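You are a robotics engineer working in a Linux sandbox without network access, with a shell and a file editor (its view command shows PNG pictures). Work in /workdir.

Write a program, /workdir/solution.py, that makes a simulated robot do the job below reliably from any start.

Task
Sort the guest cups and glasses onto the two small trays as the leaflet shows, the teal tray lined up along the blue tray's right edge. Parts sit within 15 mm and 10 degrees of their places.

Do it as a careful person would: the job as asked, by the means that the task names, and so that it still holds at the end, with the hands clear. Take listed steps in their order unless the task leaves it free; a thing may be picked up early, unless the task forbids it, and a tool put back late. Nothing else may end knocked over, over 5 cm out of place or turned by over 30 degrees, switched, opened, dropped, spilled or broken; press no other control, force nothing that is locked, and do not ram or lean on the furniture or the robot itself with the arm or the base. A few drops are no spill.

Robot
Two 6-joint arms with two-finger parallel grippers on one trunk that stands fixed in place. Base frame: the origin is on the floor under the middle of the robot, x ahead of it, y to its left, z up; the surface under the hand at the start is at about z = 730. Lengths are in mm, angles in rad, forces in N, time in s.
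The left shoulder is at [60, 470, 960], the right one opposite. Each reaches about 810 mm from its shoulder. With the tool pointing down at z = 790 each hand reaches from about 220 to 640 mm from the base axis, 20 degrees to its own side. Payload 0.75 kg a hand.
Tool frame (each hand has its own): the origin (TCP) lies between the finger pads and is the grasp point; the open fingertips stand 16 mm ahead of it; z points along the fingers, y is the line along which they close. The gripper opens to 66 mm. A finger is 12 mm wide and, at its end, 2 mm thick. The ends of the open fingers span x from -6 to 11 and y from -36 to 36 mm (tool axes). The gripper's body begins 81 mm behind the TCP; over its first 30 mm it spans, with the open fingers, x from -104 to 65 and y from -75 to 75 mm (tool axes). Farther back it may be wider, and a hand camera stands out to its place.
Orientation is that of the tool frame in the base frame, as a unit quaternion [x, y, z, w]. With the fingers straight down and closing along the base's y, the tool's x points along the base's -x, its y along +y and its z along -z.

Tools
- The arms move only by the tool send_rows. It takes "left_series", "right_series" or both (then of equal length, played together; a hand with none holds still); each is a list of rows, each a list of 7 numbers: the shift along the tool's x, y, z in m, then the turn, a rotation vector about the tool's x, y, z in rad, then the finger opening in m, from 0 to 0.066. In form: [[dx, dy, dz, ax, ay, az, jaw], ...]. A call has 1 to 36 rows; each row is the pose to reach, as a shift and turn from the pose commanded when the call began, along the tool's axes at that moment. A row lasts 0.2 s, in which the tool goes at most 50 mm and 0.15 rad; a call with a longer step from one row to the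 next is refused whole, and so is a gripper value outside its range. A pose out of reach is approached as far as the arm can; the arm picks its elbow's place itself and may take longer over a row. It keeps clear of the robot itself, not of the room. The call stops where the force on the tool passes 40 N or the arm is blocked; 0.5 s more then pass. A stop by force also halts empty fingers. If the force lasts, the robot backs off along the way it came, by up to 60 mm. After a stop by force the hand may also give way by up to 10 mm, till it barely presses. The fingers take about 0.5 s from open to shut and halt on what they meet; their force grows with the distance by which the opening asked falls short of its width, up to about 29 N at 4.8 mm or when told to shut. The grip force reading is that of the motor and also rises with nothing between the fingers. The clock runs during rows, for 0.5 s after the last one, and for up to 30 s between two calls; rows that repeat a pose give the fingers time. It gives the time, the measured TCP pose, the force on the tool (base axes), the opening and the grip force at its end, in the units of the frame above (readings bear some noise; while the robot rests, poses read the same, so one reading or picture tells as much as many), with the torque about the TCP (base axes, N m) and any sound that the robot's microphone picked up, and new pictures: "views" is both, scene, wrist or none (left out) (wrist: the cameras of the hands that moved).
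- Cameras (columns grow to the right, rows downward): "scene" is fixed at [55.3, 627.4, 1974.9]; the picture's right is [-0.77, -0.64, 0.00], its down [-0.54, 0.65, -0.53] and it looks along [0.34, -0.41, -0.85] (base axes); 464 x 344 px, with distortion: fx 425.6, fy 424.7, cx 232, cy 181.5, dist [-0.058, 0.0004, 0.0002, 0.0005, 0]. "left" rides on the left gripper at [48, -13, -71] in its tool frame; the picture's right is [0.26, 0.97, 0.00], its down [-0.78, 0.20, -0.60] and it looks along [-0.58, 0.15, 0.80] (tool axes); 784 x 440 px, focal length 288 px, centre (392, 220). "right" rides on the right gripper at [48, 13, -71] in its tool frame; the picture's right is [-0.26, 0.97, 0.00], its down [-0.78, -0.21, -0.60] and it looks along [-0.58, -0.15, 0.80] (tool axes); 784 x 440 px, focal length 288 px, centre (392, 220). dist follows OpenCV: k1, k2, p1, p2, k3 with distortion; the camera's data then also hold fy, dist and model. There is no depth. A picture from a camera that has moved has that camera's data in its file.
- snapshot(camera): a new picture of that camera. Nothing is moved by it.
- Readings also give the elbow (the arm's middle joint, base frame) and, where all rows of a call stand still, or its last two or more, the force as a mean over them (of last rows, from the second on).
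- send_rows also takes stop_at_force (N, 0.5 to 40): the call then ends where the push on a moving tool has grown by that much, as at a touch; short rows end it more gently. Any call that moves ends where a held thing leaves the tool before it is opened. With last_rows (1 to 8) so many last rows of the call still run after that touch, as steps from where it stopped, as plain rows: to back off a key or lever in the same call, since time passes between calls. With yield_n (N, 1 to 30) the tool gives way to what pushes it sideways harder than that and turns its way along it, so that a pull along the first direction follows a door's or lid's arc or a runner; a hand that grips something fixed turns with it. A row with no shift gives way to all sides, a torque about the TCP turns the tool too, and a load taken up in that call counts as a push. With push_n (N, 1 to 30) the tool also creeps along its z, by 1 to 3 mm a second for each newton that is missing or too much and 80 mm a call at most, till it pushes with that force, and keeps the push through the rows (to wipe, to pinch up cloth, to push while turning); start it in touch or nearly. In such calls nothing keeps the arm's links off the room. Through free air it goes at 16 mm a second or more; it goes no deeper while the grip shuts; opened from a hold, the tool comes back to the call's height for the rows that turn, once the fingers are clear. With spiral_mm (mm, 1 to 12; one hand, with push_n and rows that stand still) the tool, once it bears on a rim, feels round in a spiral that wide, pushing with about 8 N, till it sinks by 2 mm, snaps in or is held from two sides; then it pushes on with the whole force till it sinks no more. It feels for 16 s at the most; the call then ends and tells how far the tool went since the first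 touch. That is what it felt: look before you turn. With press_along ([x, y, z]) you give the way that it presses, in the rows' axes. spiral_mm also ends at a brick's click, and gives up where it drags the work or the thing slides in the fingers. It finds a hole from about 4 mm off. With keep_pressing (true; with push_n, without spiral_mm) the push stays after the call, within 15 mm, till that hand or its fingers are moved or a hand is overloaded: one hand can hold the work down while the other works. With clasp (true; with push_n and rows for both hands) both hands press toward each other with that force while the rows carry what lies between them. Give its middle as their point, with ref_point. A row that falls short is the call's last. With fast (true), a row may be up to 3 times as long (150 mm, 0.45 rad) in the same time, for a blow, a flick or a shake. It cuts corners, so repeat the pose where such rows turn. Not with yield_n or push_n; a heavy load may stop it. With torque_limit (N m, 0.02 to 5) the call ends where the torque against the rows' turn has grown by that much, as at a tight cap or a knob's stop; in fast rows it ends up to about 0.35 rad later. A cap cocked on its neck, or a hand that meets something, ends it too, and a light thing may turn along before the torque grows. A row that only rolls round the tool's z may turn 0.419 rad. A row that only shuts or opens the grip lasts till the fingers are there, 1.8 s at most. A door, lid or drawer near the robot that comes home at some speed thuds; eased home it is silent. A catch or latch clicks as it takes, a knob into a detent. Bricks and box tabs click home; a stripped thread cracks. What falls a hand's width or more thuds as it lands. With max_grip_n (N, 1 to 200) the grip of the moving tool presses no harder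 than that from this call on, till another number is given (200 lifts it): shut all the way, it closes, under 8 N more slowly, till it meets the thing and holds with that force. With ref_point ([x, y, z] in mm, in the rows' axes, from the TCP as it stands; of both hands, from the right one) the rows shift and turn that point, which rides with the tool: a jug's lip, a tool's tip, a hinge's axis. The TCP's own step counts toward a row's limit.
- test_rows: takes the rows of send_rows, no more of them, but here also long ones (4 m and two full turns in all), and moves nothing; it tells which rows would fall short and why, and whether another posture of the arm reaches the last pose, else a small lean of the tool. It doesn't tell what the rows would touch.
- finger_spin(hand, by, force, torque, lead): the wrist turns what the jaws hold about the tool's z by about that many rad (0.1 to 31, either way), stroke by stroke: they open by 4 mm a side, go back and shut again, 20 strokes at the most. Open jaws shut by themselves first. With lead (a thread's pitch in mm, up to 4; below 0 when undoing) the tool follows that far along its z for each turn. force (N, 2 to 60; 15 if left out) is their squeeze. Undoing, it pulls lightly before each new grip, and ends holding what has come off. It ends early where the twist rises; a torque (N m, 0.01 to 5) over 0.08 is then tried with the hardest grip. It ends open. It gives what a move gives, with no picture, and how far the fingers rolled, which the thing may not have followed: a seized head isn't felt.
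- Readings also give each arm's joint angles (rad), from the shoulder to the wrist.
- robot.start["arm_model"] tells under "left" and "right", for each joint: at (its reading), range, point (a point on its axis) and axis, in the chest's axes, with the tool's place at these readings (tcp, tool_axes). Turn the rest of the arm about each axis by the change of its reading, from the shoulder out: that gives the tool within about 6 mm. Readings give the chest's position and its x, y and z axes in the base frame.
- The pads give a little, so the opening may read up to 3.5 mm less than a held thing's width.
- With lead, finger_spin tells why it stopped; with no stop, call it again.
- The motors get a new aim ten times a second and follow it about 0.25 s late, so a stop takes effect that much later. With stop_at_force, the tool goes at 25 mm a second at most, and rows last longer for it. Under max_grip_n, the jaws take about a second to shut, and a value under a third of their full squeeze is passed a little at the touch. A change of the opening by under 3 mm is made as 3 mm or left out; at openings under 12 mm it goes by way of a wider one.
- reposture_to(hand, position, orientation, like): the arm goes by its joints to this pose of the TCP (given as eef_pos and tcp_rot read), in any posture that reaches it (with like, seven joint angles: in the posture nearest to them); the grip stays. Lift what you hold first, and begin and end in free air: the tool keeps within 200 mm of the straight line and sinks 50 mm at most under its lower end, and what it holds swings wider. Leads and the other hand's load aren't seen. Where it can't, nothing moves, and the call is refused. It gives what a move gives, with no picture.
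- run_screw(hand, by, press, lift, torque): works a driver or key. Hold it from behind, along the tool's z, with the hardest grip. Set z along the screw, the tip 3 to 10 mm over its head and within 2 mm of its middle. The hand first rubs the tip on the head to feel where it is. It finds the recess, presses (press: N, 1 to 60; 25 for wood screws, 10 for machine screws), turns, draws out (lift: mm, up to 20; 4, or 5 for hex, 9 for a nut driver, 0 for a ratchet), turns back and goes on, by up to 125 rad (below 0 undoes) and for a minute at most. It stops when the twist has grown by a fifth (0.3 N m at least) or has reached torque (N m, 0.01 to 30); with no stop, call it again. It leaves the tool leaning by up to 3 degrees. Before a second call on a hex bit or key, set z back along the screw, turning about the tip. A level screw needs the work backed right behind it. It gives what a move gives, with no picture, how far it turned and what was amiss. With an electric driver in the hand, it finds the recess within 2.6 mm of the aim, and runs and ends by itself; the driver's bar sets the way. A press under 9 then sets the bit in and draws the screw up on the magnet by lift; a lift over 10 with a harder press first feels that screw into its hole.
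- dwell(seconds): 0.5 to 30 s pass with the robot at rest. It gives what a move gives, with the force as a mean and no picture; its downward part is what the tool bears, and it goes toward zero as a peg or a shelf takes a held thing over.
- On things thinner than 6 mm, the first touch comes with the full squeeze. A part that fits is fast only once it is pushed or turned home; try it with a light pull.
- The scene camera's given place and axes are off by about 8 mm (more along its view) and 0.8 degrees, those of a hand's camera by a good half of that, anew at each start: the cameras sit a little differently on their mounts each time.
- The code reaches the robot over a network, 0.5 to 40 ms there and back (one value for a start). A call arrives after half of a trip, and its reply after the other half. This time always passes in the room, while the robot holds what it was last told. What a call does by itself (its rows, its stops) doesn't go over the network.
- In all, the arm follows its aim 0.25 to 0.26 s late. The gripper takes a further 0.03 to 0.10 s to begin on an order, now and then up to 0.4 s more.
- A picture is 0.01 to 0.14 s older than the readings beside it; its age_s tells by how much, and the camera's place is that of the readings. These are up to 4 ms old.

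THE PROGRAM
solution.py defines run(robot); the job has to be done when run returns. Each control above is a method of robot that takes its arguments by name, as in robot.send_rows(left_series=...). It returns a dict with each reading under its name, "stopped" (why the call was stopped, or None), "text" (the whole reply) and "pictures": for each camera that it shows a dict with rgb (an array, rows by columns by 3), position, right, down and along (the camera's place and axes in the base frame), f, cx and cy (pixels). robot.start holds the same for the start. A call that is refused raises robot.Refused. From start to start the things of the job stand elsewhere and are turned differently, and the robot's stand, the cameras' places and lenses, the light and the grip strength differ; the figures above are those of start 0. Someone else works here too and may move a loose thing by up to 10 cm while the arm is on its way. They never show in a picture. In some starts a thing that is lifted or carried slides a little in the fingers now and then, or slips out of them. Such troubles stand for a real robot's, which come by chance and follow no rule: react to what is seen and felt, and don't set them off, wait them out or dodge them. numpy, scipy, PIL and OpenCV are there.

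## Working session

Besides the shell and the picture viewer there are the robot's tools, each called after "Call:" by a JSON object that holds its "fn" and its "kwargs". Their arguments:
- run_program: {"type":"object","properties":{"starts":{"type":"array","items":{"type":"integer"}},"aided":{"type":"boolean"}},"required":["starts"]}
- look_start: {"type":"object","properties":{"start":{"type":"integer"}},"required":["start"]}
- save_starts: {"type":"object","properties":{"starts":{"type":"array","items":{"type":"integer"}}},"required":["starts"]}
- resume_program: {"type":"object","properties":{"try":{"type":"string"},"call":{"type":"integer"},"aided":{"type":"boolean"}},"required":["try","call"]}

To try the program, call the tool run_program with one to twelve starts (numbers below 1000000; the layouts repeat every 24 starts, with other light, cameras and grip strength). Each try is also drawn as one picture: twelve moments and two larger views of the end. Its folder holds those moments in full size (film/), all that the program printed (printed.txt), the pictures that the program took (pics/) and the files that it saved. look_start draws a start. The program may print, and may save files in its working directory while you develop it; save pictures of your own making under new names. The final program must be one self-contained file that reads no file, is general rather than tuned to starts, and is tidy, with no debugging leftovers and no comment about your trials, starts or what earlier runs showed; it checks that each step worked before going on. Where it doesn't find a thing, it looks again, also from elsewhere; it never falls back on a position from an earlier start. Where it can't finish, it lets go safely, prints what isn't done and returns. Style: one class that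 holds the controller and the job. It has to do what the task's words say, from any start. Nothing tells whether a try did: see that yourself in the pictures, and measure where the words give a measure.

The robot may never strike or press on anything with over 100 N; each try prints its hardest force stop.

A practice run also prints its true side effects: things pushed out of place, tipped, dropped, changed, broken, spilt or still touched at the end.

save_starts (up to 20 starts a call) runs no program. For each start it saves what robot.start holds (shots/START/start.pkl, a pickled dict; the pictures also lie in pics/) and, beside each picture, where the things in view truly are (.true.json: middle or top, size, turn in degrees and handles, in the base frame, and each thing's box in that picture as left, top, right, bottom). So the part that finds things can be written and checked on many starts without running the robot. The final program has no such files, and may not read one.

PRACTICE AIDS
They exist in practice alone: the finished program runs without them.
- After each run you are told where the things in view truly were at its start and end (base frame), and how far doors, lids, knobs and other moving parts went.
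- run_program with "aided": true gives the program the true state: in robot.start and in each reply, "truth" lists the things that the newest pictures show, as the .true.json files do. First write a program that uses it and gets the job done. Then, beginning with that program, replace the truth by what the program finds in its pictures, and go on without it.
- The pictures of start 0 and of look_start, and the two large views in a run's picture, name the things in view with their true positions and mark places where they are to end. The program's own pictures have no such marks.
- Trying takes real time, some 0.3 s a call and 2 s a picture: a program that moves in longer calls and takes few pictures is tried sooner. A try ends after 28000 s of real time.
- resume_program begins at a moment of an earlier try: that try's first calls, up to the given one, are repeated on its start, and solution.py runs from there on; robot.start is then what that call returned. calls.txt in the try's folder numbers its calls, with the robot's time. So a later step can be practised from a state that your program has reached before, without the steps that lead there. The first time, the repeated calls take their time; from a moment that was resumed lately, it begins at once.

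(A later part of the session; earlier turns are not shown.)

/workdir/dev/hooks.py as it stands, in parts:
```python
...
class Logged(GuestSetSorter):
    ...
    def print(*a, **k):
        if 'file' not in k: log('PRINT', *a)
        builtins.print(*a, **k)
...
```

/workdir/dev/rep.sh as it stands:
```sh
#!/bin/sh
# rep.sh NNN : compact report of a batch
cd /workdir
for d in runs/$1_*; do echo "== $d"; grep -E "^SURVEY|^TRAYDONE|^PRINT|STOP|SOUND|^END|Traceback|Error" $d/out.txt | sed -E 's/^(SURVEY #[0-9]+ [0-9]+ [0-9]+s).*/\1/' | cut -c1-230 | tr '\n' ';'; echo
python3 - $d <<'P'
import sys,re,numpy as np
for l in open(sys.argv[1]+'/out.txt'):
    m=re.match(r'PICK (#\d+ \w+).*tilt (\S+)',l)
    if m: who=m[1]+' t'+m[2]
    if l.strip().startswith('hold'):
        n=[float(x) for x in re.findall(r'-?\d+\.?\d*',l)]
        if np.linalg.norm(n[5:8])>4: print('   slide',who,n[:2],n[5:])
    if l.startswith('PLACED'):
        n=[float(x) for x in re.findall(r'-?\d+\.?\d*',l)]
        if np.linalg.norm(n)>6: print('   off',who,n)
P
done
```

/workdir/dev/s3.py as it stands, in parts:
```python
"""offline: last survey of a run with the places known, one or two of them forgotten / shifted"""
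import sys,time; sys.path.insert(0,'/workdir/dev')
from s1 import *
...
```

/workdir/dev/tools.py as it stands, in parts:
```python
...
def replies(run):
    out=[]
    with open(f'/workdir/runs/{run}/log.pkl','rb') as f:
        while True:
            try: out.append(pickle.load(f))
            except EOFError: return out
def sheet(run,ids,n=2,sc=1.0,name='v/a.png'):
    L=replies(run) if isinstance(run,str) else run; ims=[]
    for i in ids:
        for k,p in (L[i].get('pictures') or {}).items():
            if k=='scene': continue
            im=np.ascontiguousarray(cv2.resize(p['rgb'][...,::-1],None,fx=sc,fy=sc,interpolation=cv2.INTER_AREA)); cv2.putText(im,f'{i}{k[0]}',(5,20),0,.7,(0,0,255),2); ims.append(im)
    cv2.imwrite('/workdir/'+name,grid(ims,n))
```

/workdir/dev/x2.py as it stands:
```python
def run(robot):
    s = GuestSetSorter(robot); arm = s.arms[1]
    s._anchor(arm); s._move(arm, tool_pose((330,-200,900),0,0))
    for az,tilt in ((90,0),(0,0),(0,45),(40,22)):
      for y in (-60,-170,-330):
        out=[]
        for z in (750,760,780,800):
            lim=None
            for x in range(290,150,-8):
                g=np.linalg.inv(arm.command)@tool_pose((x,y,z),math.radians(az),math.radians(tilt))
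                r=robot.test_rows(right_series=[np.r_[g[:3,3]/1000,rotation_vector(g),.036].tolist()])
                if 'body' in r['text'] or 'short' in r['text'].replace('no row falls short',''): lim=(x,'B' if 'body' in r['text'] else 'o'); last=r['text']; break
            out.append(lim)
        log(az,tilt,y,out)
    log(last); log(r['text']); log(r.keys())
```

Call:
{"fn": "run_program", "kwargs": {"starts": [72,80,83,86,88,89,91,94,98,108,114,119]}}

```text
start 72: the program crashed; ended at 25 s after 11 calls; force stops 0; side effects: none; picture: runs/015_start72/film.png
truly, at the start (base frame, mm): small tray middle [502.0, 128.0, 739.0], turned -92.0 degrees; small tray middle [506.0, -150.0, 739.0], turned -95.0 degrees; guest cup middle [505.0, 311.0, 766.0], turned -49.0 degrees; guest cup middle [333.0, 415.0, 766.0], turned 113.0 degrees; guest cup middle [603.0, -342.0, 766.0], turned 49.0 degrees; guest cup middle [686.0, 445.0, 766.0], turned -58.0 degrees; guest cup middle [694.0, 325.0, 766.0], turned 62.0 degrees; guest cup middle [413.0, -364.0, 766.0], turned 118.0 degrees; tall guest glass middle [598.0, 412.0, 780.0], turned 106.0 degrees; tall guest glass middle [507.0, -329.0, 780.0], turned 131.0 degrees; tall guest glass middle [591.0, -452.0, 780.0], turned -156.0 degrees; dimpled guest glass middle [308.0, -363.0, 758.0], turned 157.0 degrees; dimpled guest glass middle [508.0, 432.0, 758.0], turned 5.0 degrees; dimpled guest glass middle [777.0, -333.0, 758.0], turned 86.0 degrees; dimpled guest glass middle [691.0, -318.0, 758.0], turned 168.0 degrees; dimpled guest glass middle [595.0, 320.0, 758.0], turned 50.0 degrees
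truly, at the end (base frame, mm): small tray middle [502.0, 128.0, 739.0], turned -92.0 degrees; small tray middle [506.0, -150.0, 739.0], turned -95.0 degrees; guest cup middle [505.0, 311.0, 766.0], turned -49.0 degrees; guest cup middle [333.0, 415.0, 766.0], turned 113.0 degrees; guest cup middle [603.0, -342.0, 766.0], turned 49.0 degrees; guest cup middle [686.0, 445.0, 766.0], turned -58.0 degrees; guest cup middle [694.0, 325.0, 766.0], turned 62.0 degrees; guest cup middle [413.0, -364.0, 766.0], turned 118.0 degrees; tall guest glass middle [598.0, 412.0, 780.0], turned 106.0 degrees; tall guest glass middle [507.0, -329.0, 780.0], turned 131.0 degrees; tall guest glass middle [591.0, -452.0, 780.0], turned -156.0 degrees; dimpled guest glass middle [308.0, -363.0, 758.0], turned 157.0 degrees; dimpled guest glass middle [508.0, 432.0, 758.0], turned 5.0 degrees; dimpled guest glass middle [777.0, -333.0, 758.0], turned 86.0 degrees; dimpled guest glass middle [691.0, -318.0, 758.0], turned 168.0 degrees; dimpled guest glass middle [595.0, 320.0, 758.0], turned 50.0 degrees
  return _methods._mean(a, axis=axis, dtype=dtype,
  ret = um.true_divide(
Looking again: tuple index out of range
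Traceback (most recent call last):
  File "solution.py", line 1374, in run
    try: s.sort()
         ~~~~~~^^
  File "solution.py", line 1291, in sort
    self._let_go(arm)
    ~~~~~~~~~~~~^^^^^
  File "solution.py", line 1365, in _let_go
    super()._let_go(arm)
    ~~~~~~~~~~~~~~~^^^^^
  File "solution.py", line 1249, in _let_go
    self._rest(arm)
    ~~~~~~~~~~^^^^^
  File "solution.py", line 976, in _rest
    self._move(arm, *self._way_to(arm, goal))
                     ~~~~~~~~~~~~^^^^^^^^^^^
  File "solution.py", line 960, in _way_to
    fixtures = self._room_to_fixtures(points)
  File "solution.py", line 738, in _room_to_fixtures
    local = apply(np.linalg.inv(pose_of(self.board) @ frame(turn=(0, BOARD_LEAN, 0))), points)
                                ~~~~~~~^^^^^^^^^^^^
  File "solution.py", line 191, in pose_of
    return frame(thing.state[:3], thing.state[3:])
                 ^^^^^^^^^^^
AttributeError: 'NoneType' object has no attribute 'state'

start 80: the program ran to its end; ended at 626 s after 246 calls; force stops 0; side effects: none; picture: runs/015_start80/film.png
truly, at the start (base frame, mm): small tray middle [514.0, 125.0, 739.0], turned -97.0 degrees; small tray middle [519.0, -153.0, 739.0], turned -88.0 degrees; guest cup middle [511.0, 325.0, 766.0], turned -50.0 degrees; guest cup middle [319.0, 397.0, 766.0], turned 116.0 degrees; guest cup middle [618.0, -332.0, 766.0], turned 49.0 degrees; guest cup middle [775.0, 312.0, 766.0], turned -73.0 degrees; guest cup middle [686.0, 352.0, 766.0], turned 67.0 degrees; guest cup middle [428.0, -443.0, 766.0], turned 143.0 degrees; tall guest glass middle [601.0, 423.0, 780.0], turned 95.0 degrees; tall guest glass middle [507.0, -352.0, 780.0], turned 131.0 degrees; tall guest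 glass middle [594.0, -437.0, 780.0], turned -178.0 degrees; dimpled guest glass middle [376.0, -330.0, 758.0], turned -158.0 degrees; dimpled guest glass middle [522.0, 430.0, 758.0], turned 42.0 degrees; dimpled guest glass middle [712.0, -447.0, 758.0], turned 100.0 degrees; dimpled guest glass middle [715.0, -357.0, 758.0], turned 168.0 degrees; dimpled guest glass middle [596.0, 324.0, 758.0], turned 33.0 degrees
truly, at the end (base frame, mm): small tray middle [514.0, 125.0, 739.0], turned -97.0 degrees; small tray middle [486.0, -116.0, 739.0], turned -98.0 degrees; guest cup middle [604.0, 188.0, 770.0], turned -80.0 degrees; guest cup middle [596.0, 114.0, 770.0], turned 56.0 degrees; guest cup middle [526.0, 197.0, 770.0], turned 129.0 degrees; guest cup middle [516.0, 124.0, 770.0], turned -23.0 degrees; guest cup middle [444.0, 207.0, 770.0], turned 47.0 degrees; guest cup middle [434.0, 135.0, 770.0], turned -107.0 degrees; tall guest glass middle [587.0, 42.0, 784.0], turned 55.0 degrees; tall guest glass middle [507.0, 52.0, 784.0], turned -150.0 degrees; tall guest glass middle [426.0, 63.0, 784.0], turned -118.0 degrees; dimpled guest glass middle [436.0, -184.0, 762.0], turned -138.0 degrees; dimpled guest glass middle [456.0, -39.0, 762.0], turned 1.0 degrees; dimpled guest glass middle [571.0, -126.0, 762.0], turned 151.0 degrees; dimpled guest glass middle [487.0, -115.0, 762.0], turned -151.0 degrees; dimpled guest glass middle [406.0, -106.0, 762.0], turned 12.0 degrees
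Done: all stands as the leaflet shows.

start 83: the program ran to its end; ended at 657 s after 250 calls; force stops 0; side effects: none; picture: runs/015_start83/film.png
truly, at the start (base frame, mm): small tray middle [542.0, 133.0, 739.0], turned -84.0 degrees; small tray middle [513.0, -144.0, 739.0], turned -89.0 degrees; guest cup middle [484.0, 321.0, 766.0], turned -43.0 degrees; guest cup middle [427.0, 459.0, 766.0], turned 116.0 degrees; guest cup middle [637.0, -351.0, 766.0], turned 14.0 degrees; guest cup middle [771.0, 349.0, 766.0], turned -87.0 degrees; guest cup middle [678.0, 320.0, 766.0], turned 51.0 degrees; guest cup middle [350.0, -435.0, 766.0], turned 158.0 degrees; tall guest glass middle [602.0, 443.0, 780.0], turned 126.0 degrees; tall guest glass middle [507.0, -352.0, 780.0], turned 131.0 degrees; tall guest glass middle [588.0, -434.0, 780.0], turned -170.0 degrees; dimpled guest glass middle [368.0, -349.0, 758.0], turned 171.0 degrees; dimpled guest glass middle [518.0, 424.0, 758.0], turned 27.0 degrees; dimpled guest glass middle [768.0, -429.0, 758.0], turned 72.0 degrees; dimpled guest glass middle [741.0, -325.0, 758.0], turned -165.0 degrees; dimpled guest glass middle [595.0, 320.0, 758.0], turned 50.0 degrees
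truly, at the end (base frame, mm): small tray middle [542.0, 133.0, 739.0], turned -84.0 degrees; small tray middle [567.0, -107.0, 739.0], turned -85.0 degrees; guest cup middle [614.0, 214.0, 770.0], turned -63.0 degrees; guest cup middle [624.0, 141.0, 770.0], turned 36.0 degrees; guest cup middle [534.0, 205.0, 770.0], turned 125.0 degrees; guest cup middle [544.0, 129.0, 770.0], turned -27.0 degrees; guest cup middle [456.0, 198.0, 770.0], turned 32.0 degrees; guest cup middle [466.0, 126.0, 770.0], turned -81.0 degrees; tall guest glass middle [630.0, 70.0, 784.0], turned 56.0 degrees; tall guest glass middle [549.0, 59.0, 784.0], turned -139.0 degrees; tall guest glass middle [471.0, 52.0, 784.0], turned -117.0 degrees; dimpled guest glass middle [529.0, -187.0, 762.0], turned 163.0 degrees; dimpled guest glass middle [521.0, -39.0, 762.0], turned -54.0 degrees; dimpled guest glass middle [651.0, -99.0, 762.0], turned 104.0 degrees; dimpled guest glass middle [567.0, -105.0, 762.0], turned -155.0 degrees; dimpled guest glass middle [484.0, -115.0, 762.0], turned -30.0 degrees
Done: all stands as the leaflet shows.

start 86: the program ran to its end; ended at 626 s after 243 calls; force stops 0; side effects: none; picture: runs/015_start86/film.png
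truly, at the start (base frame, mm): small tray middle [493.0, 136.0, 739.0], turned -92.0 degrees; small tray middle [495.0, -164.0, 739.0], turned -98.0 degrees; guest cup middle [466.0, 324.0, 766.0], turned -52.0 degrees; guest cup middle [406.0, 455.0, 766.0], turned 103.0 degrees; guest cup middle [621.0, -369.0, 766.0], turned 14.0 degrees; guest cup middle [728.0, 412.0, 766.0], turned -93.0 degrees; guest cup middle [742.0, 304.0, 766.0], turned 40.0 degrees; guest cup middle [414.0, -443.0, 766.0], turned 147.0 degrees; tall guest glass middle [605.0, 437.0, 780.0], turned 96.0 degrees; tall guest glass middle [507.0, -352.0, 780.0], turned 131.0 degrees; tall guest glass middle [598.0, -456.0, 780.0], turned -148.0 degrees; dimpled guest glass middle [390.0, -351.0, 758.0], turned 174.0 degrees; dimpled guest glass middle [510.0, 412.0, 758.0], turned 37.0 degrees; dimpled guest glass middle [776.0, -320.0, 758.0], turned 113.0 degrees; dimpled guest glass middle [684.0, -276.0, 758.0], turned 172.0 degrees; dimpled guest glass middle [694.0, 195.0, 758.0], turned 41.0 degrees
truly, at the end (base frame, mm): small tray middle [493.0, 136.0, 739.0], turned -92.0 degrees; small tray middle [486.0, -109.0, 739.0], turned -93.0 degrees; guest cup middle [579.0, 206.0, 770.0], turned -82.0 degrees; guest cup middle [574.0, 134.0, 770.0], turned 74.0 degrees; guest cup middle [494.0, 210.0, 770.0], turned 74.0 degrees; guest cup middle [494.0, 134.0, 770.0], turned -133.0 degrees; guest cup middle [415.0, 210.0, 770.0], turned 69.0 degrees; guest cup middle [417.0, 138.0, 770.0], turned -104.0 degrees; tall guest glass middle [573.0, 59.0, 784.0], turned 56.0 degrees; tall guest glass middle [413.0, 65.0, 784.0], turned 171.0 degrees; tall guest glass middle [493.0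, 62.0, 784.0], turned -58.0 degrees; dimpled guest glass middle [439.0, -181.0, 762.0], turned -146.0 degrees; dimpled guest glass middle [450.0, -34.0, 762.0], turned -14.0 degrees; dimpled guest glass middle [569.0, -112.0, 762.0], turned -177.0 degrees; dimpled guest glass middle [485.0, -106.0, 762.0], turned 122.0 degrees; dimpled guest glass middle [405.0, -104.0, 762.0], turned 20.0 degrees
Done: all stands as the leaflet shows.

start 88: the program ran to its end; ended at 747 s after 277 calls; force stops 0; side effects: none; picture: runs/015_start88/film.png
truly, at the start (base frame, mm): small tray middle [531.0, 131.0, 739.0], turned -85.0 degrees; small tray middle [501.0, -139.0, 739.0], turned -91.0 degrees; guest cup middle [511.0, 325.0, 766.0], turned -50.0 degrees; guest cup middle [349.0, 426.0, 766.0], turned 143.0 degrees; guest cup middle [607.0, -320.0, 766.0], turned 27.0 degrees; guest cup middle [768.0, 389.0, 766.0], turned -86.0 degrees; guest cup middle [748.0, 276.0, 766.0], turned 39.0 degrees; guest cup middle [425.0, -342.0, 766.0], turned 157.0 degrees; tall guest glass middle [593.0, 460.0, 780.0], turned 95.0 degrees; tall guest glass middle [507.0, -352.0, 780.0], turned 131.0 degrees; tall guest glass middle [596.0, -438.0, 780.0], turned -157.0 degrees; dimpled guest glass middle [332.0, -368.0, 758.0], turned -156.0 degrees; dimpled guest glass middle [510.0, 412.0, 758.0], turned 37.0 degrees; dimpled guest glass middle [679.0, -445.0, 758.0], turned 111.0 degrees; dimpled guest glass middle [725.0, -335.0, 758.0], turned -151.0 degrees; dimpled guest glass middle [595.0, 320.0, 758.0], turned 50.0 degrees
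truly, at the end (base frame, mm): small tray middle [532.0, 131.0, 739.0], turned -85.0 degrees; small tray middle [554.0, -110.0, 739.0], turned -85.0 degrees; guest cup middle [607.0, 211.0, 770.0], turned -70.0 degrees; guest cup middle [613.0, 137.0, 770.0], turned 164.0 degrees; guest cup middle [525.0, 203.0, 770.0], turned 88.0 degrees; guest cup middle [532.0, 129.0, 770.0], turned -75.0 degrees; guest cup middle [444.0, 195.0, 770.0], turned 79.0 degrees; guest cup middle [455.0, 124.0, 770.0], turned -106.0 degrees; tall guest glass middle [621.0, 61.0, 784.0], turned 34.0 degrees; tall guest glass middle [537.0, 56.0, 784.0], turned -140.0 degrees; tall guest glass middle [460.0, 46.0, 784.0], turned -112.0 degrees; dimpled guest glass middle [520.0, -187.0, 762.0], turned -106.0 degrees; dimpled guest glass middle [507.0, -42.0, 762.0], turned -43.0 degrees; dimpled guest glass middle [637.0, -102.0, 762.0], turned 141.0 degrees; dimpled guest glass middle [553.0, -110.0, 762.0], turned -121.0 degrees; dimpled guest glass middle [472.0, -116.0, 762.0], turned 80.0 degrees
Looking again: the arm stopped short: stopped in row 9 (left hand): the held thing left the tool; the commanded pose is now the measured one
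Looking again: the blue dimpled glass is not where it was
Done: all stands as the leaflet shows.

start 89: the program ran to its end; ended at 694 s after 267 calls; force stops 0; side effects: none; picture: runs/015_start89/film.png
truly, at the start (base frame, mm): small tray middle [524.0, 123.0, 739.0], turned -91.0 degrees; small tray middle [472.0, -164.0, 739.0], turned -91.0 degrees; guest cup middle [509.0, 297.0, 766.0], turned -43.0 degrees; guest cup middle [438.0, 472.0, 766.0], turned 91.0 degrees; guest cup middle [609.0, -363.0, 766.0], turned 37.0 degrees; guest cup middle [670.0, 408.0, 766.0], turned -89.0 degrees; guest cup middle [695.0, 323.0, 766.0], turned 55.0 degrees; guest cup middle [285.0, -437.0, 766.0], turned 165.0 degrees; tall guest glass middle [594.0, 411.0, 780.0], turned 106.0 degrees; tall guest glass middle [508.0, -352.0, 780.0], turned 131.0 degrees; tall guest glass middle [593.0, -448.0, 780.0], turned -159.0 degrees; dimpled guest glass middle [327.0, -349.0, 758.0], turned 165.0 degrees; dimpled guest glass middle [514.0, 447.0, 758.0], turned 9.0 degrees; dimpled guest glass middle [771.0, -421.0, 758.0], turned 84.0 degrees; dimpled guest glass middle [691.0, -226.0, 758.0], turned -176.0 degrees; dimpled guest glass middle [595.0, 320.0, 758.0], turned 50.0 degrees
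truly, at the end (base frame, mm): small tray middle [524.0, 123.0, 739.0], turned -91.0 degrees; small tray middle [521.0, -116.0, 739.0], turned -91.0 degrees; guest cup middle [605.0, 196.0, 770.0], turned -72.0 degrees; guest cup middle [606.0, 120.0, 770.0], turned 31.0 degrees; guest cup middle [523.0, 194.0, 770.0], turned 96.0 degrees; guest cup middle [524.0, 124.0, 770.0], turned -118.0 degrees; guest cup middle [447.0, 196.0, 770.0], turned 25.0 degrees; guest cup middle [446.0, 123.0, 770.0], turned -76.0 degrees; tall guest glass middle [603.0, 46.0, 784.0], turned 96.0 degrees; tall guest glass middle [524.0, 48.0, 784.0], turned -149.0 degrees; tall guest glass middle [447.0, 49.0, 784.0], turned -110.0 degrees; dimpled guest glass middle [479.0, -189.0, 762.0], turned -176.0 degrees; dimpled guest glass middle [483.0, -44.0, 762.0], turned -82.0 degrees; dimpled guest glass middle [602.0, -115.0, 762.0], turned 95.0 degrees; dimpled guest glass middle [521.0, -116.0, 762.0], turned -176.0 degrees; dimpled guest glass middle [439.0, -115.0, 762.0], turned 40.0 degrees
Looking again: the pink dimpled glass is not where it was
Done: all stands as the leaflet shows.

start 91: the program ran to its end; ended at 652 s after 247 calls; force stops 0; side effects: none; picture: runs/015_start91/film.png
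truly, at the start (base frame, mm): small tray middle [532.0, 143.0, 739.0], turned -91.0 degrees; small tray middle [452.0, -160.0, 739.0], turned -97.0 degrees; guest cup middle [489.0, 318.0, 766.0], turned -50.0 degrees; guest cup middle [383.0, 408.0, 766.0], turned 109.0 degrees; guest cup middle [697.0, 438.0, 766.0], turned -60.0 degrees; guest cup middle [705.0, 308.0, 766.0], turned 89.0 degrees; guest cup middle [376.0, -424.0, 766.0], turned 163.0 degrees; tall guest glass middle [592.0, 447.0, 780.0], turned 91.0 degrees; tall guest glass middle [507.0, -350.0, 780.0], turned 143.0 degrees; tall guest glass middle [593.0, -433.0, 780.0], turned -166.0 degrees; dimpled guest glass middle [403.0, -340.0, 758.0], turned 166.0 degrees; dimpled guest glass middle [510.0, 412.0, 758.0], turned 37.0 degrees; dimpled guest glass middle [778.0, -366.0, 758.0], turned 65.0 degrees; dimpled guest glass middle [695.0, -397.0, 758.0], turned 171.0 degrees; dimpled guest glass middle [595.0, 320.0, 758.0], turned 50.0 degrees; dimpled guest glass middle [515.0, -453.0, 758.0], turned 18.0 degrees
truly, at the end (base frame, mm): small tray middle [532.0, 143.0, 739.0], turned -91.0 degrees; small tray middle [531.0, -93.0, 739.0], turned -91.0 degrees; guest cup middle [616.0, 216.0, 770.0], turned -69.0 degrees; guest cup middle [613.0, 140.0, 770.0], turned 133.0 degrees; guest cup middle [535.0, 215.0, 770.0], turned 104.0 degrees; guest cup middle [534.0, 142.0, 770.0], turned -90.0 degrees; guest cup middle [456.0, 217.0, 770.0], turned 34.0 degrees; guest cup middle [455.0, 146.0, 770.0], turned -97.0 degrees; tall guest glass middle [613.0, 66.0, 784.0], turned 21.0 degrees; tall guest glass middle [530.0, 70.0, 784.0], turned -127.0 degrees; tall guest glass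 middle [452.0, 70.0, 784.0], turned -116.0 degrees; dimpled guest glass middle [490.0, -166.0, 762.0], turned 176.0 degrees; dimpled guest glass middle [493.0, -18.0, 762.0], turned -41.0 degrees; dimpled guest glass middle [615.0, -97.0, 762.0], turned 134.0 degrees; dimpled guest glass middle [532.0, -92.0, 762.0], turned -170.0 degrees; dimpled guest glass middle [447.0, -94.0, 762.0], turned -7.0 degrees
Done: all stands as the leaflet shows.

start 94: the program ran to its end; ended at 644 s after 249 calls; force stops 0; side effects: none; picture: runs/015_start94/film.png
truly, at the start (base frame, mm): small tray middle [488.0, 134.0, 739.0], turned -90.0 degrees; small tray middle [433.0, -147.0, 739.0], turned -103.0 degrees; guest cup middle [519.0, 325.0, 766.0], turned -85.0 degrees; guest cup middle [405.0, 406.0, 766.0], turned 73.0 degrees; guest cup middle [596.0, -347.0, 766.0], turned 27.0 degrees; guest cup middle [753.0, 427.0, 766.0], turned -72.0 degrees; guest cup middle [706.0, 327.0, 766.0], turned 31.0 degrees; guest cup middle [402.0, -435.0, 766.0], turned 164.0 degrees; tall guest glass middle [604.0, 451.0, 780.0], turned 81.0 degrees; tall guest glass middle [507.0, -352.0, 780.0], turned 131.0 degrees; tall guest glass middle [598.0, -436.0, 780.0], turned -155.0 degrees; dimpled guest glass middle [417.0, -336.0, 758.0], turned -179.0 degrees; dimpled guest glass middle [518.0, 422.0, 758.0], turned 31.0 degrees; dimpled guest glass middle [782.0, -380.0, 758.0], turned 52.0 degrees; dimpled guest glass middle [697.0, -299.0, 758.0], turned -174.0 degrees; dimpled guest glass middle [595.0, 320.0, 758.0], turned 50.0 degrees
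truly, at the end (base frame, mm): small tray middle [488.0, 134.0, 739.0], turned -90.0 degrees; small tray middle [490.0, -107.0, 739.0], turned -90.0 degrees; guest cup middle [571.0, 208.0, 770.0], turned -115.0 degrees; guest cup middle [567.0, 134.0, 770.0], turned 53.0 degrees; guest cup middle [488.0, 206.0, 770.0], turned 87.0 degrees; guest cup middle [486.0, 134.0, 770.0], turned -63.0 degrees; guest cup middle [407.0, 207.0, 770.0], turned 41.0 degrees; guest cup middle [409.0, 134.0, 770.0], turned -86.0 degrees; tall guest glass middle [568.0, 59.0, 784.0], turned 41.0 degrees; tall guest glass middle [488.0, 59.0, 784.0], turned -149.0 degrees; tall guest glass middle [410.0, 62.0, 784.0], turned -96.0 degrees; dimpled guest glass middle [448.0, -181.0, 762.0], turned -158.0 degrees; dimpled guest glass middle [449.0, -33.0, 762.0], turned -8.0 degrees; dimpled guest glass middle [572.0, -107.0, 762.0], turned 112.0 degrees; dimpled guest glass middle [489.0, -106.0, 762.0], turned -153.0 degrees; dimpled guest glass middle [406.0, -107.0, 762.0], turned 10.0 degrees
Done: all stands as the leaflet shows.

start 98: the program ran to its end; ended at 796 s after 292 calls; force stops 0; side effects: none; picture: runs/015_start98/film.png
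truly, at the start (base frame, mm): small tray middle [519.0, 134.0, 739.0], turned -83.0 degrees; small tray middle [447.0, -166.0, 739.0], turned -89.0 degrees; guest cup middle [511.0, 325.0, 766.0], turned -50.0 degrees; guest cup middle [300.0, 300.0, 766.0], turned 102.0 degrees; guest cup middle [595.0, -343.0, 766.0], turned 31.0 degrees; guest cup middle [782.0, 349.0, 766.0], turned -114.0 degrees; guest cup middle [730.0, 255.0, 766.0], turned 18.0 degrees; guest cup middle [321.0, -385.0, 766.0], turned 125.0 degrees; tall guest glass middle [607.0, 449.0, 780.0], turned 101.0 degrees; tall guest glass middle [508.0, -350.0, 780.0], turned 134.0 degrees; tall guest glass middle [596.0, -438.0, 780.0], turned -164.0 degrees; dimpled guest glass middle [428.0, -350.0, 758.0], turned 170.0 degrees; dimpled guest glass middle [518.0, 421.0, 758.0], turned 26.0 degrees; dimpled guest glass middle [756.0, -383.0, 758.0], turned 80.0 degrees; dimpled guest glass middle [719.0, -305.0, 758.0], turned -178.0 degrees; dimpled guest glass middle [597.0, 327.0, 758.0], turned 63.0 degrees
truly, at the end (base frame, mm): small tray middle [519.0, 134.0, 739.0], turned -83.0 degrees; small tray middle [548.0, -103.0, 739.0], turned -83.0 degrees; guest cup middle [592.0, 216.0, 770.0], turned -71.0 degrees; guest cup middle [600.0, 141.0, 770.0], turned 166.0 degrees; guest cup middle [512.0, 206.0, 770.0], turned 97.0 degrees; guest cup middle [521.0, 133.0, 770.0], turned 175.0 degrees; guest cup middle [432.0, 199.0, 770.0], turned -42.0 degrees; guest cup middle [444.0, 123.0, 770.0], turned -136.0 degrees; tall guest glass middle [610.0, 68.0, 784.0], turned 32.0 degrees; tall guest glass middle [529.0, 58.0, 784.0], turned -136.0 degrees; tall guest glass middle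 [449.0, 50.0, 784.0], turned -115.0 degrees; dimpled guest glass middle [467.0, -122.0, 762.0], turned -101.0 degrees; dimpled guest glass middle [532.0, -52.0, 758.0], turned -50.0 degrees; dimpled guest glass middle [633.0, -95.0, 762.0], turned 81.0 degrees; dimpled guest glass middle [548.0, -100.0, 762.0], turned -177.0 degrees; dimpled guest glass middle [445.0, -79.0, 764.0], turned -30.0 degrees
Looking again: the green dimpled glass is not where it was
Not done: no pink dimpled glass stands at (-42, -74) on the teal tray; no green dimpled glass stands at (-42, 74) on the teal tray.

start 108: the program ran to its end; ended at 672 s after 253 calls; force stops 0; side effects: none; picture: runs/015_start108/film.png
truly, at the start (base frame, mm): small tray middle [492.0, 129.0, 739.0], turned -97.0 degrees; small tray middle [621.0, -161.0, 739.0], turned -91.0 degrees; guest cup middle [581.0, 315.0, 766.0], turned -84.0 degrees; guest cup middle [289.0, 377.0, 766.0], turned 86.0 degrees; guest cup middle [633.0, -354.0, 766.0], turned 24.0 degrees; guest cup middle [709.0, 409.0, 766.0], turned -88.0 degrees; guest cup middle [715.0, 324.0, 766.0], turned 73.0 degrees; guest cup middle [307.0, -422.0, 766.0], turned 174.0 degrees; tall guest glass middle [592.0, 449.0, 780.0], turned 96.0 degrees; tall guest glass middle [507.0, -338.0, 780.0], turned 126.0 degrees; tall guest glass middle [588.0, -450.0, 780.0], turned -174.0 degrees; dimpled guest glass middle [289.0, -247.0, 758.0], turned 147.0 degrees; dimpled guest glass middle [513.0, 447.0, 758.0], turned 38.0 degrees; dimpled guest glass middle [716.0, -442.0, 758.0], turned 117.0 degrees; dimpled guest glass middle [735.0, -344.0, 758.0], turned -151.0 degrees; dimpled guest glass middle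 [690.0, 219.0, 758.0], turned 26.0 degrees
truly, at the end (base frame, mm): small tray middle [492.0, 128.0, 739.0], turned -97.0 degrees; small tray middle [465.0, -112.0, 739.0], turned -97.0 degrees; guest cup middle [583.0, 192.0, 770.0], turned -114.0 degrees; guest cup middle [572.0, 119.0, 770.0], turned 131.0 degrees; guest cup middle [501.0, 202.0, 770.0], turned 84.0 degrees; guest cup middle [493.0, 128.0, 770.0], turned -108.0 degrees; guest cup middle [423.0, 211.0, 770.0], turned 13.0 degrees; guest cup middle [412.0, 138.0, 770.0], turned -76.0 degrees; tall guest glass middle [564.0, 46.0, 784.0], turned 47.0 degrees; tall guest glass middle [405.0, 67.0, 784.0], turned 166.0 degrees; tall guest glass middle [484.0, 57.0, 784.0], turned -94.0 degrees; dimpled guest glass middle [414.0, -180.0, 762.0], turned 146.0 degrees; dimpled guest glass middle [432.0, -34.0, 762.0], turned 13.0 degrees; dimpled guest glass middle [548.0, -125.0, 762.0], turned 166.0 degrees; dimpled guest glass middle [464.0, -112.0, 762.0], turned -162.0 degrees; dimpled guest glass middle [381.0, -103.0, 762.0], turned 26.0 degrees
Looking again: the pink dimpled glass is not where it was
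Done: all stands as the leaflet shows.

start 114: the program ran to its end; ended at 728 s after 286 calls; force stops 0; side effects: none; picture: runs/015_start114/film.png
truly, at the start (base frame, mm): small tray middle [557.0, 189.0, 739.0], turned -86.0 degrees; small tray middle [568.0, -106.0, 739.0], turned -83.0 degrees; guest cup middle [511.0, 375.0, 766.0], turned -50.0 degrees; guest cup middle [357.0, 441.0, 766.0], turned 137.0 degrees; guest cup middle [607.0, -299.0, 766.0], turned 31.0 degrees; guest cup middle [803.0, 429.0, 766.0], turned -117.0 degrees; guest cup middle [703.0, 411.0, 766.0], turned 75.0 degrees; guest cup middle [401.0, -384.0, 766.0], turned 120.0 degrees; tall guest glass middle [607.0, 457.0, 780.0], turned 78.0 degrees; tall guest glass middle [510.0, -294.0, 780.0], turned 130.0 degrees; tall guest glass middle [594.0, -390.0, 780.0], turned -160.0 degrees; dimpled guest glass middle [315.0, -290.0, 758.0], turned -152.0 degrees; dimpled guest glass middle [528.0, 503.0, 758.0], turned 29.0 degrees; dimpled guest glass middle [728.0, -390.0, 758.0], turned 81.0 degrees; dimpled guest glass middle [701.0, -302.0, 758.0], turned 179.0 degrees; dimpled guest glass middle [595.0, 370.0, 758.0], turned 50.0 degrees
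truly, at the end (base frame, mm): small tray middle [557.0, 189.0, 739.0], turned -86.0 degrees; small tray middle [577.0, -54.0, 739.0], turned -86.0 degrees; guest cup middle [634.0, 268.0, 770.0], turned -81.0 degrees; guest cup middle [639.0, 193.0, 770.0], turned 78.0 degrees; guest cup middle [553.0, 262.0, 770.0], turned 92.0 degrees; guest cup middle [556.0, 186.0, 770.0], turned -87.0 degrees; guest cup middle [475.0, 257.0, 770.0], turned 44.0 degrees; guest cup middle [479.0, 183.0, 770.0], turned 178.0 degrees; tall guest glass middle [643.0, 120.0, 784.0], turned 67.0 degrees; tall guest glass middle [485.0, 110.0, 784.0], turned 110.0 degrees; tall guest glass middle [564.0, 115.0, 784.0], turned -86.0 degrees; dimpled guest glass middle [540.0, -130.0, 762.0], turned -121.0 degrees; dimpled guest glass middle [531.0, 17.0, 762.0], turned -21.0 degrees; dimpled guest glass middle [660.0, -48.0, 762.0], turned 91.0 degrees; dimpled guest glass middle [576.0, -53.0, 762.0], turned -162.0 degrees; dimpled guest glass middle [496.0, -59.0, 762.0], turned 0.0 degrees
Done: all stands as the leaflet shows.

start 119: the program ran to its end; ended at 699 s after 271 calls; force stops 0; side effects: none; picture: runs/015_start119/film.png
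truly, at the start (base frame, mm): small tray middle [497.0, 141.0, 739.0], turned -90.0 degrees; small tray middle [606.0, -154.0, 739.0], turned -95.0 degrees; guest cup middle [494.0, 323.0, 766.0], turned -46.0 degrees; guest cup middle [390.0, 388.0, 766.0], turned 88.0 degrees; guest cup middle [562.0, -345.0, 766.0], turned 46.0 degrees; guest cup middle [679.0, 419.0, 766.0], turned -90.0 degrees; guest cup middle [692.0, 267.0, 766.0], turned 27.0 degrees; guest cup middle [310.0, -393.0, 766.0], turned 131.0 degrees; tall guest glass middle [605.0, 442.0, 780.0], turned 93.0 degrees; tall guest glass middle [391.0, -268.0, 780.0], turned 136.0 degrees; tall guest glass middle [593.0, -435.0, 780.0], turned -160.0 degrees; dimpled guest glass middle [439.0, -347.0, 758.0], turned 175.0 degrees; dimpled guest glass middle [527.0, 415.0, 758.0], turned 44.0 degrees; dimpled guest glass middle [783.0, -440.0, 758.0], turned 96.0 degrees; dimpled guest glass middle [736.0, -328.0, 758.0], turned -176.0 degrees; dimpled guest glass middle [595.0, 320.0, 758.0], turned 50.0 degrees
truly, at the end (base frame, mm): small tray middle [497.0, 141.0, 739.0], turned -90.0 degrees; small tray middle [498.0, -103.0, 739.0], turned -91.0 degrees; guest cup middle [578.0, 215.0, 770.0], turned -76.0 degrees; guest cup middle [579.0, 140.0, 770.0], turned 39.0 degrees; guest cup middle [499.0, 214.0, 770.0], turned 106.0 degrees; guest cup middle [496.0, 140.0, 770.0], turned -130.0 degrees; guest cup middle [418.0, 213.0, 770.0], turned 46.0 degrees; guest cup middle [416.0, 143.0, 770.0], turned -129.0 degrees; tall guest glass middle [580.0, 66.0, 784.0], turned 54.0 degrees; tall guest glass middle [418.0, 69.0, 784.0], turned 126.0 degrees; tall guest glass middle [499.0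, 68.0, 784.0], turned -81.0 degrees; dimpled guest glass middle [457.0, -176.0, 762.0], turned -145.0 degrees; dimpled guest glass middle [459.0, -29.0, 762.0], turned -6.0 degrees; dimpled guest glass middle [580.0, -103.0, 762.0], turned 99.0 degrees; dimpled guest glass middle [496.0, -102.0, 762.0], turned -176.0 degrees; dimpled guest glass middle [417.0, -100.0, 762.0], turned 0.0 degrees
Done: all stands as the leaflet shows.
```

```bash
cd /workdir && export OMP_NUM_THREADS=1 && dev/rep.sh 015 | cut -c1-420; grep -n -E "^PICK|^PUT|^PLACED|^PRINT|^SURVEY|^TRAY" runs/015_start98/out.txt | tail -22 | cut -c1-200
```

```text
== runs/015_start108
SURVEY #11 16 10s;TRAYDONE misfit 2.2 hold [-120.9   -1.3   23. ] goal [-0.9 -0.4] 0.5;PRINT Looking again: the pink dimpled glass is not where it was;SURVEY #51 16 5s;SURVEY #251 16 3s;PRINT Done: all stands as the leaflet shows.;END real 514 s, t 672, n 253 tray [ 1.7 -1.3] -0.5 errs [3.7 2.9 2.7 2.5];
   slide #169 greeD t22 [0.96, 0.65] [3.3, -0.0, 7.5, -0.3, -0.2, 0.1]
== runs/015_start114
SURVEY #11 16 10s;TRAYDONE misfit 8.2 hold [-124.    -2.1   27.5] goal [-6.5 -0.4] 0.7;TRAYDONE misfit 4.5 hold [-123.2  -27.5   26. ] goal [-3.2  1.3] 0.4;SURVEY #284 16 3s;PRINT Done: all stands as the leaflet shows.;END real 556 s, t 728, n 286 tray [ 2.7 -2.3] -0.5 errs [3.7 3.2 3.2 3.1];
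== runs/015_start119
SURVEY #11 16 10s;TRAYDONE misfit 8.6 hold [-121.4    0.7   22.8] goal [-3.   4.4] 1.1;TRAYDONE misfit 5.4 hold [-123.1    1.8   25.3] goal [-2.2  1.3] 1.0;SURVEY #269 16 3s;PRINT Done: all stands as the leaflet shows.;END real 525 s, t 699, n 271 tray [ 2.1 -1.5] -1.1 errs [4.  3.6 3.4 3. ];
   slide #208 yellC t31 [0.71, 0.61] [-3.6, 0.7, -4.3, 0.2, 0.0, -0.1]
== runs/015_start72
SURVEY #11 0 1s;PRINT Looking again: tuple index out of range;Traceback (most recent call last):;AttributeError: 'NoneType' object has no attribute 'state';
== runs/015_start80
SURVEY #11 16 10s;TRAYDONE misfit 3.7 hold [-122.    -1.4   24.8] goal [-1.4  0.5] 0.8;SURVEY #244 16 3s;PRINT Done: all stands as the leaflet shows.;END real 472 s, t 626, n 246 tray [ 1.1 -1.5] -0.7 errs [3.6 3.5 3.4 3.3];
== runs/015_start83
SURVEY #11 16 10s;TRAYDONE misfit 2.9 hold [-121.9   -1.3   23.4] goal [-1.2 -0.7] 0.5;SURVEY #248 16 3s;PRINT Done: all stands as the leaflet shows.;END real 530 s, t 656, n 250 tray [ 1.  -0.1] -0.6 errs [4.3 4.1 4.1 3.5];
== runs/015_start86
SURVEY #11 16 10s;TRAYDONE misfit 5.1 hold [-121.4    1.4   24. ] goal [0.1 2.2] 1.1;SURVEY #241 16 3s;PRINT Done: all stands as the leaflet shows.;END real 513 s, t 626, n 243 tray [ 0.9 -2.3] -1.1 errs [4.9 3.7 3.4 3.1];
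== runs/015_start88
SURVEY #11 16 10s;TRAYDONE misfit 2.2 hold [-121.6   -0.    23.8] goal [-0.9 -0.8] 0.3;  #80 STOP the arm stopped short: stopped in row 9 (left hand): the held thing left the tool; the commanded pose is now the measured one | stopped in row 9 (left hand): the held thing left the tool; the commanded pose is now the m;PRINT Looking again: the arm stopped short: stopped in row 9 (left hand): the held thing left the tool
== runs/015_start89
SURVEY #11 16 10s;TRAYDONE misfit 3.0 hold [-121.3   -1.4   23.3] goal [ 0.3 -2.7] 0.1;PRINT Looking again: the pink dimpled glass is not where it was;SURVEY #88 16 5s;SURVEY #265 16 3s;PRINT Done: all stands as the leaflet shows.;END real 528 s, t 694, n 267 tray [-0.1  1.6] -0.2 errs [4.4 3.9 3.8 2.9];
== runs/015_start91
SURVEY #11 16 10s;TRAYDONE misfit 5.8 hold [-123.2   -0.6   27.4] goal [-1.9 -4.7] 0.3;SURVEY #245 16 3s;PRINT Done: all stands as the leaflet shows.;END real 500 s, t 652, n 247 tray [2.3 3.7] -0.3 errs [4.2 4.  3.5 3.4];
   slide #122 greeD t31 [0.96, 0.65] [3.7, -0.0, 4.7, 0.4, -0.9, -0.2]
   slide #223 greeD t12 [0.96, 0.6] [-2.0, -0.1, -4.1, -0.0, 0.7, 0.0]
== runs/015_start94
SURVEY #11 16 10s;TRAYDONE misfit 4.1 hold [-120.8    0.3   22.9] goal [ 1.5 -1.7] 0.6;SURVEY #247 16 3s;PRINT Done: all stands as the leaflet shows.;END real 513 s, t 644, n 249 tray [-0.3  0.5] -0.6 errs [4.2 3.8 3.2 2.2];
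== runs/015_start98
SURVEY #11 16 10s;TRAYDONE misfit 3.8 hold [-123.4   -1.    24.2] goal [-2.1 -3.1] -0.0;PRINT Looking again: the green dimpled glass is not where it was;SURVEY #258 15 15s;SURVEY #290 15 14s;PRINT Not done: no pink dimpled glass stands at (-42, -74) on the teal tray; no green dimpled glass stands at (-42, 74) on the teal tray.;END real 644 s, t 796, n 292 tray [2.2 3. ] 0.0 errs [171.4  68.6  10.6   5.7];
   slide #228 cleaT t31 [0.76, 0.63] [7.8, 1.2, 13.8, 0.4, 0.2, -0.2]
318:PLACED oranD [0.8 3. ]
319:PICK #180 pinkD [ 429.8 -350. ] right az 20 tilt 0
326:PUT #184 [ 516.2 -179.4] az 30
341:PLACED pinkD [1.8 0.7]
343:PICK #192 blueD [597.6 329.7] left az 20 tilt 39
352:PUT #198 [ 466.6 -111.5] az -60
367:PLACED blueD [ 1.9 -0.2]
368:PICK #205 greeD [518.  423.4] left az 30 tilt 31
375:PUT #209 [499.  -32.1] az -50
390:PLACED greeD [ 2.1 -1.7]
392:PICK #217 cleaT [ 511.3 -349.2] right az -40 tilt 45
399:PUT #221 [528.3  61.5] az 50
414:PLACED cleaT [1.7 0.2]
415:PICK #228 cleaT [ 599.9 -438.7] right az 0 tilt 31
422:PUT #232 [449.1  50.5] az 50
437:PRINT Looking again: the green dimpled glass is not where it was
439:SURVEY #258 15 15s [[519.4, 134.8, 6.6], [549.1, -101.3, 6.6], [733.7, -49.5, 1.9]]
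442:PICK #259 cleaT [458.   62.9] left az -50 tilt 12
450:PUT #264 [448.5  52.1] az -50
465:PLACED cleaT [ 0.3 -0.9]
467:SURVEY #290 15 14s [[519.3, 134.8, 6.5], [548.6, -101.4, 6.6], [733.7, -49.5, 1.9]]
471:PRINT Not done: no pink dimpled glass stands at (-42, -74) on the teal tray; no green dimpled glass stands at (-42, 74) on the teal tray.
```

View /workdir/runs/015_start98/film.png

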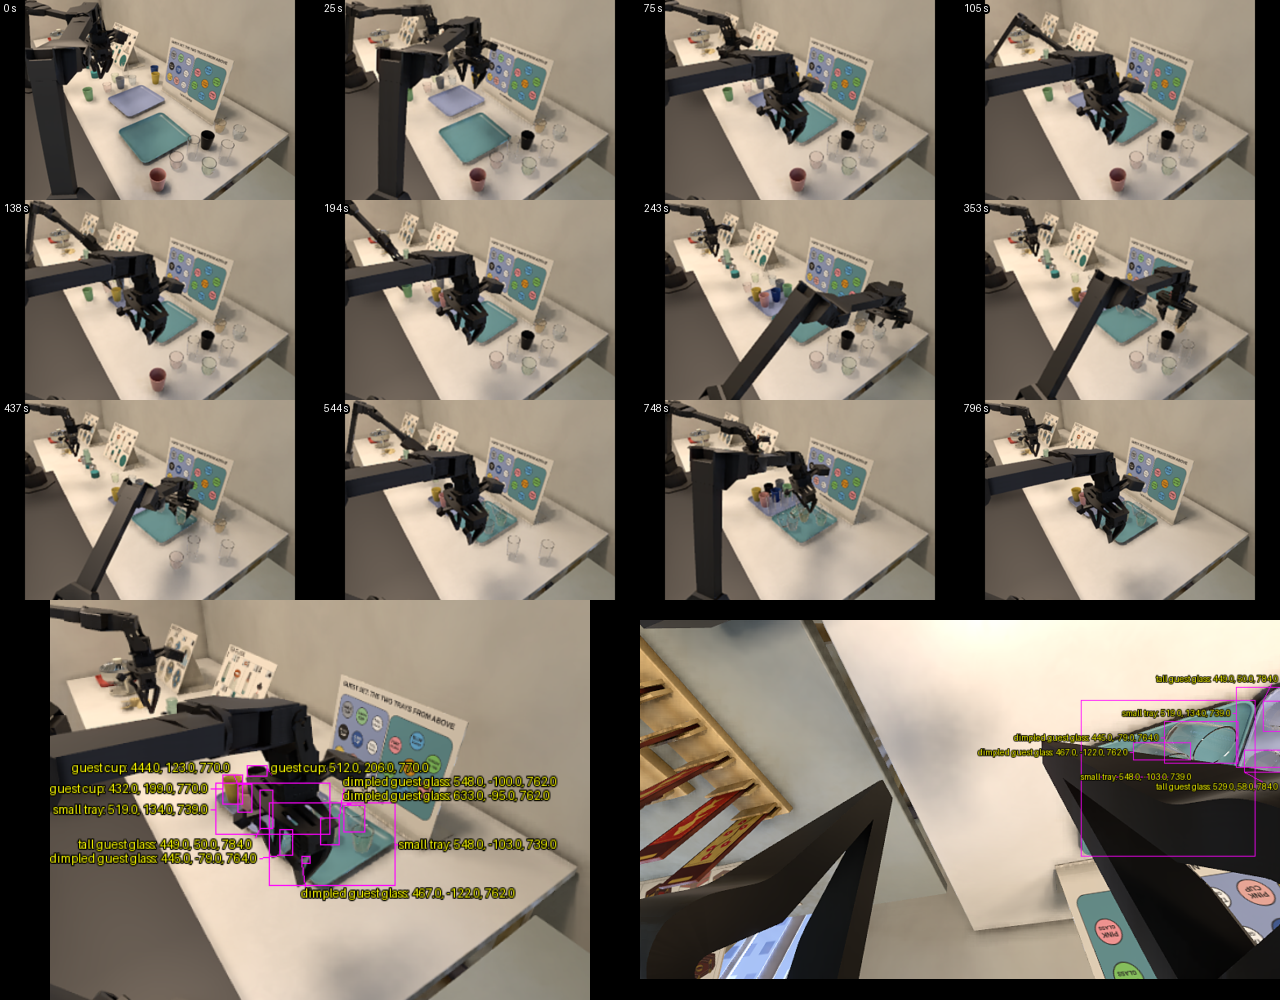

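```bash
cd /workdir && export OMP_NUM_THREADS=1 && sed -n 415,440p runs/015_start98/out.txt | cut -c1-260; cat dev/tools.py | sed -n 1,61p | grep -A14 "def sheet"; python3 - <<'P'
import sys; sys.path.insert(0,'/workdir/dev')
from tools import *
L=replies('015_start98')
print([(i,list(L[i]['pictures'])) for i in range(228,240) if L[i].get('pictures')])
P
```

```text
PICK #228 cleaT [ 599.9 -438.7] right az 0 tilt 31
  #229 t606 r [ 544 -439  875] err [-0.2  0.1  1.2] [ 0.1 -0.3 -0.1] F [-3  0 -1] w 61.0
     see [-0.2 -0.3 -0.7] [ 0.1  0.1 -0. ] *cleaT 0.82/1.00 d0.8
  #230 t609 r [ 598 -438  858] err [-0.8 -0.3 -1.2] [ 0.2  0.3 -0.3] F [-4  0 -2] w 61.0
     see [ 0.2 -0.7 -1. ] [ 0.   0.1 -0. ] *cleaT 0.77/1.00 d0.3
  #231 t611 r [ 598 -438  823] err [ 1.9 -0.7  1.2] [-0.2 -0.4  0. ] F [ 1 -2 -1] w 61.0
  #232 grip 0 -> 43.9 14.9 [ 600.2 -439.4  823.8]
PUT #232 [449.1  50.5] az 50
  #233 t615 r [ 600 -439  849] err [-0.5  0.5 -2.5] [ 0.3  0.1 -0.2] F [ 1  1 -2] w 44.9
     hold 0.48/0.68 rim [-2.8 -0.7 -5.5] d [0. 0. 0.] dturn [0. 0. 0.]
     see [0. 0. 0.] [0. 0. 0.] 
  #234 t622 r [449  51 905] err [-3.1  2.1  2. ] [ 0.  -0.1  0.2] F [ 0 -1 -1] w 44.9
     hold 0.76/0.63 rim [4.9 0.5 8.3] d [ 7.8  1.2 13.8] dturn [ 0.4  0.2 -0.2]
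     see [-0.  -0.5 -0.7] [ 0.1 -0.   0.1] *blueTy 0.58/0.31 d2.2 greeD 0.07/0.38 d0.5
  #235 t625 r [450  52 854] err [ 0.1  0.8 -0.7] [-0.1 -0.1 -0. ] F [2 3 0] w 44.9
     hold 0.62/0.65 rim [4.9 1.2 8.1] d [-0.   0.8 -0.2] dturn [ 0.2 -0.1 -0.1]
     see [-0.2 -0.1 -1.4] [ 0.1 -0.   0.1] *blueTy 0.67/0.36 d0.8 greeD 0.17/0.60 d1.2
  #236 t626 r [449  52 842] err [1.8 1.5 5.4] [ 0.6 -0.4 -0. ] F [2 2 0] w 44.9
  #237 grip 61.0 -> 61.0 0.1 [450.7  53.  847.4]
  #238 t630 r [451  53 882] err [-0.4  0.9 -0.2] [0.2 0.  0.2] F [2 3 0] w 61.0
  #239 t632 r [415  13 875] err [ 2.  -3.2 -0.9] [-0.4  0.1 -0. ] F [-4 -6 -2] w 61.0
     see [-0.8 -0.3 -0.9] [ 0.1 -0.1 -0. ] greeD 0.10/1.00 d0.1 blueD 0.17/0.45 d1.1 *cleaT 0.15/1.00 d0.7
PRINT Looking again: the green dimpled glass is not where it was
  #240 t636 r [ 290 -370 1000] err [0.6 1.6 1.4] [ 0.2 -0.3  0.2] F [4 2 0] w 61.0
SURVEY #258 15 15s [[519.4, 134.8, 6.6], [549.1, -101.3, 6.6], [733.7, -49.5, 1.9]]
    pinkD(583,-22)0.00 cleaT(611,69)0.00 greyC(592,217)0.00 greeC(600,142)0.00 blueD(634,-93)0.00 cleaT(458,62)0.00 blueC(521,134)0.00 yellC(432,200)0.00 greeD(600,-169)0.00 cleaT(530,59)0.00 pinkC(445,124)0.00 oranD(549,-98)0.00 blacC(511,207)0.00 blueD(468,-
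def sheet(run,ids,n=2,sc=1.0,name='v/a.png'):
    L=replies(run) if isinstance(run,str) else run; ims=[]
    for i in ids:
        for k,p in (L[i].get('pictures') or {}).items():
            if k=='scene': continue
            im=np.ascontiguousarray(cv2.resize(p['rgb'][...,::-1],None,fx=sc,fy=sc,interpolation=cv2.INTER_AREA)); cv2.putText(im,f'{i}{k[0]}',(5,20),0,.7,(0,0,255),2); ims.append(im)
    cv2.imwrite('/workdir/'+name,grid(ims,n))
[(228, ['right']), (229, ['right']), (230, ['right']), (233, ['right']), (234, ['right']), (235, ['right']), (239, ['right'])]
```

```bash
cd /workdir && export OMP_NUM_THREADS=1 && python3 - <<'P'
import sys; sys.path.insert(0,'/workdir/dev')
from tools import *
sheet('015_start98',[233,234,235,239],2,1.0)
L=replies('015_start98')
r=L[234]; import numpy as np
print(len(r['args']['right_series']), r['text'][:50])
P
```

```text
32 t: 622.4
left_eef_pos: [290.4, 369.4, 1001.0]
left
```

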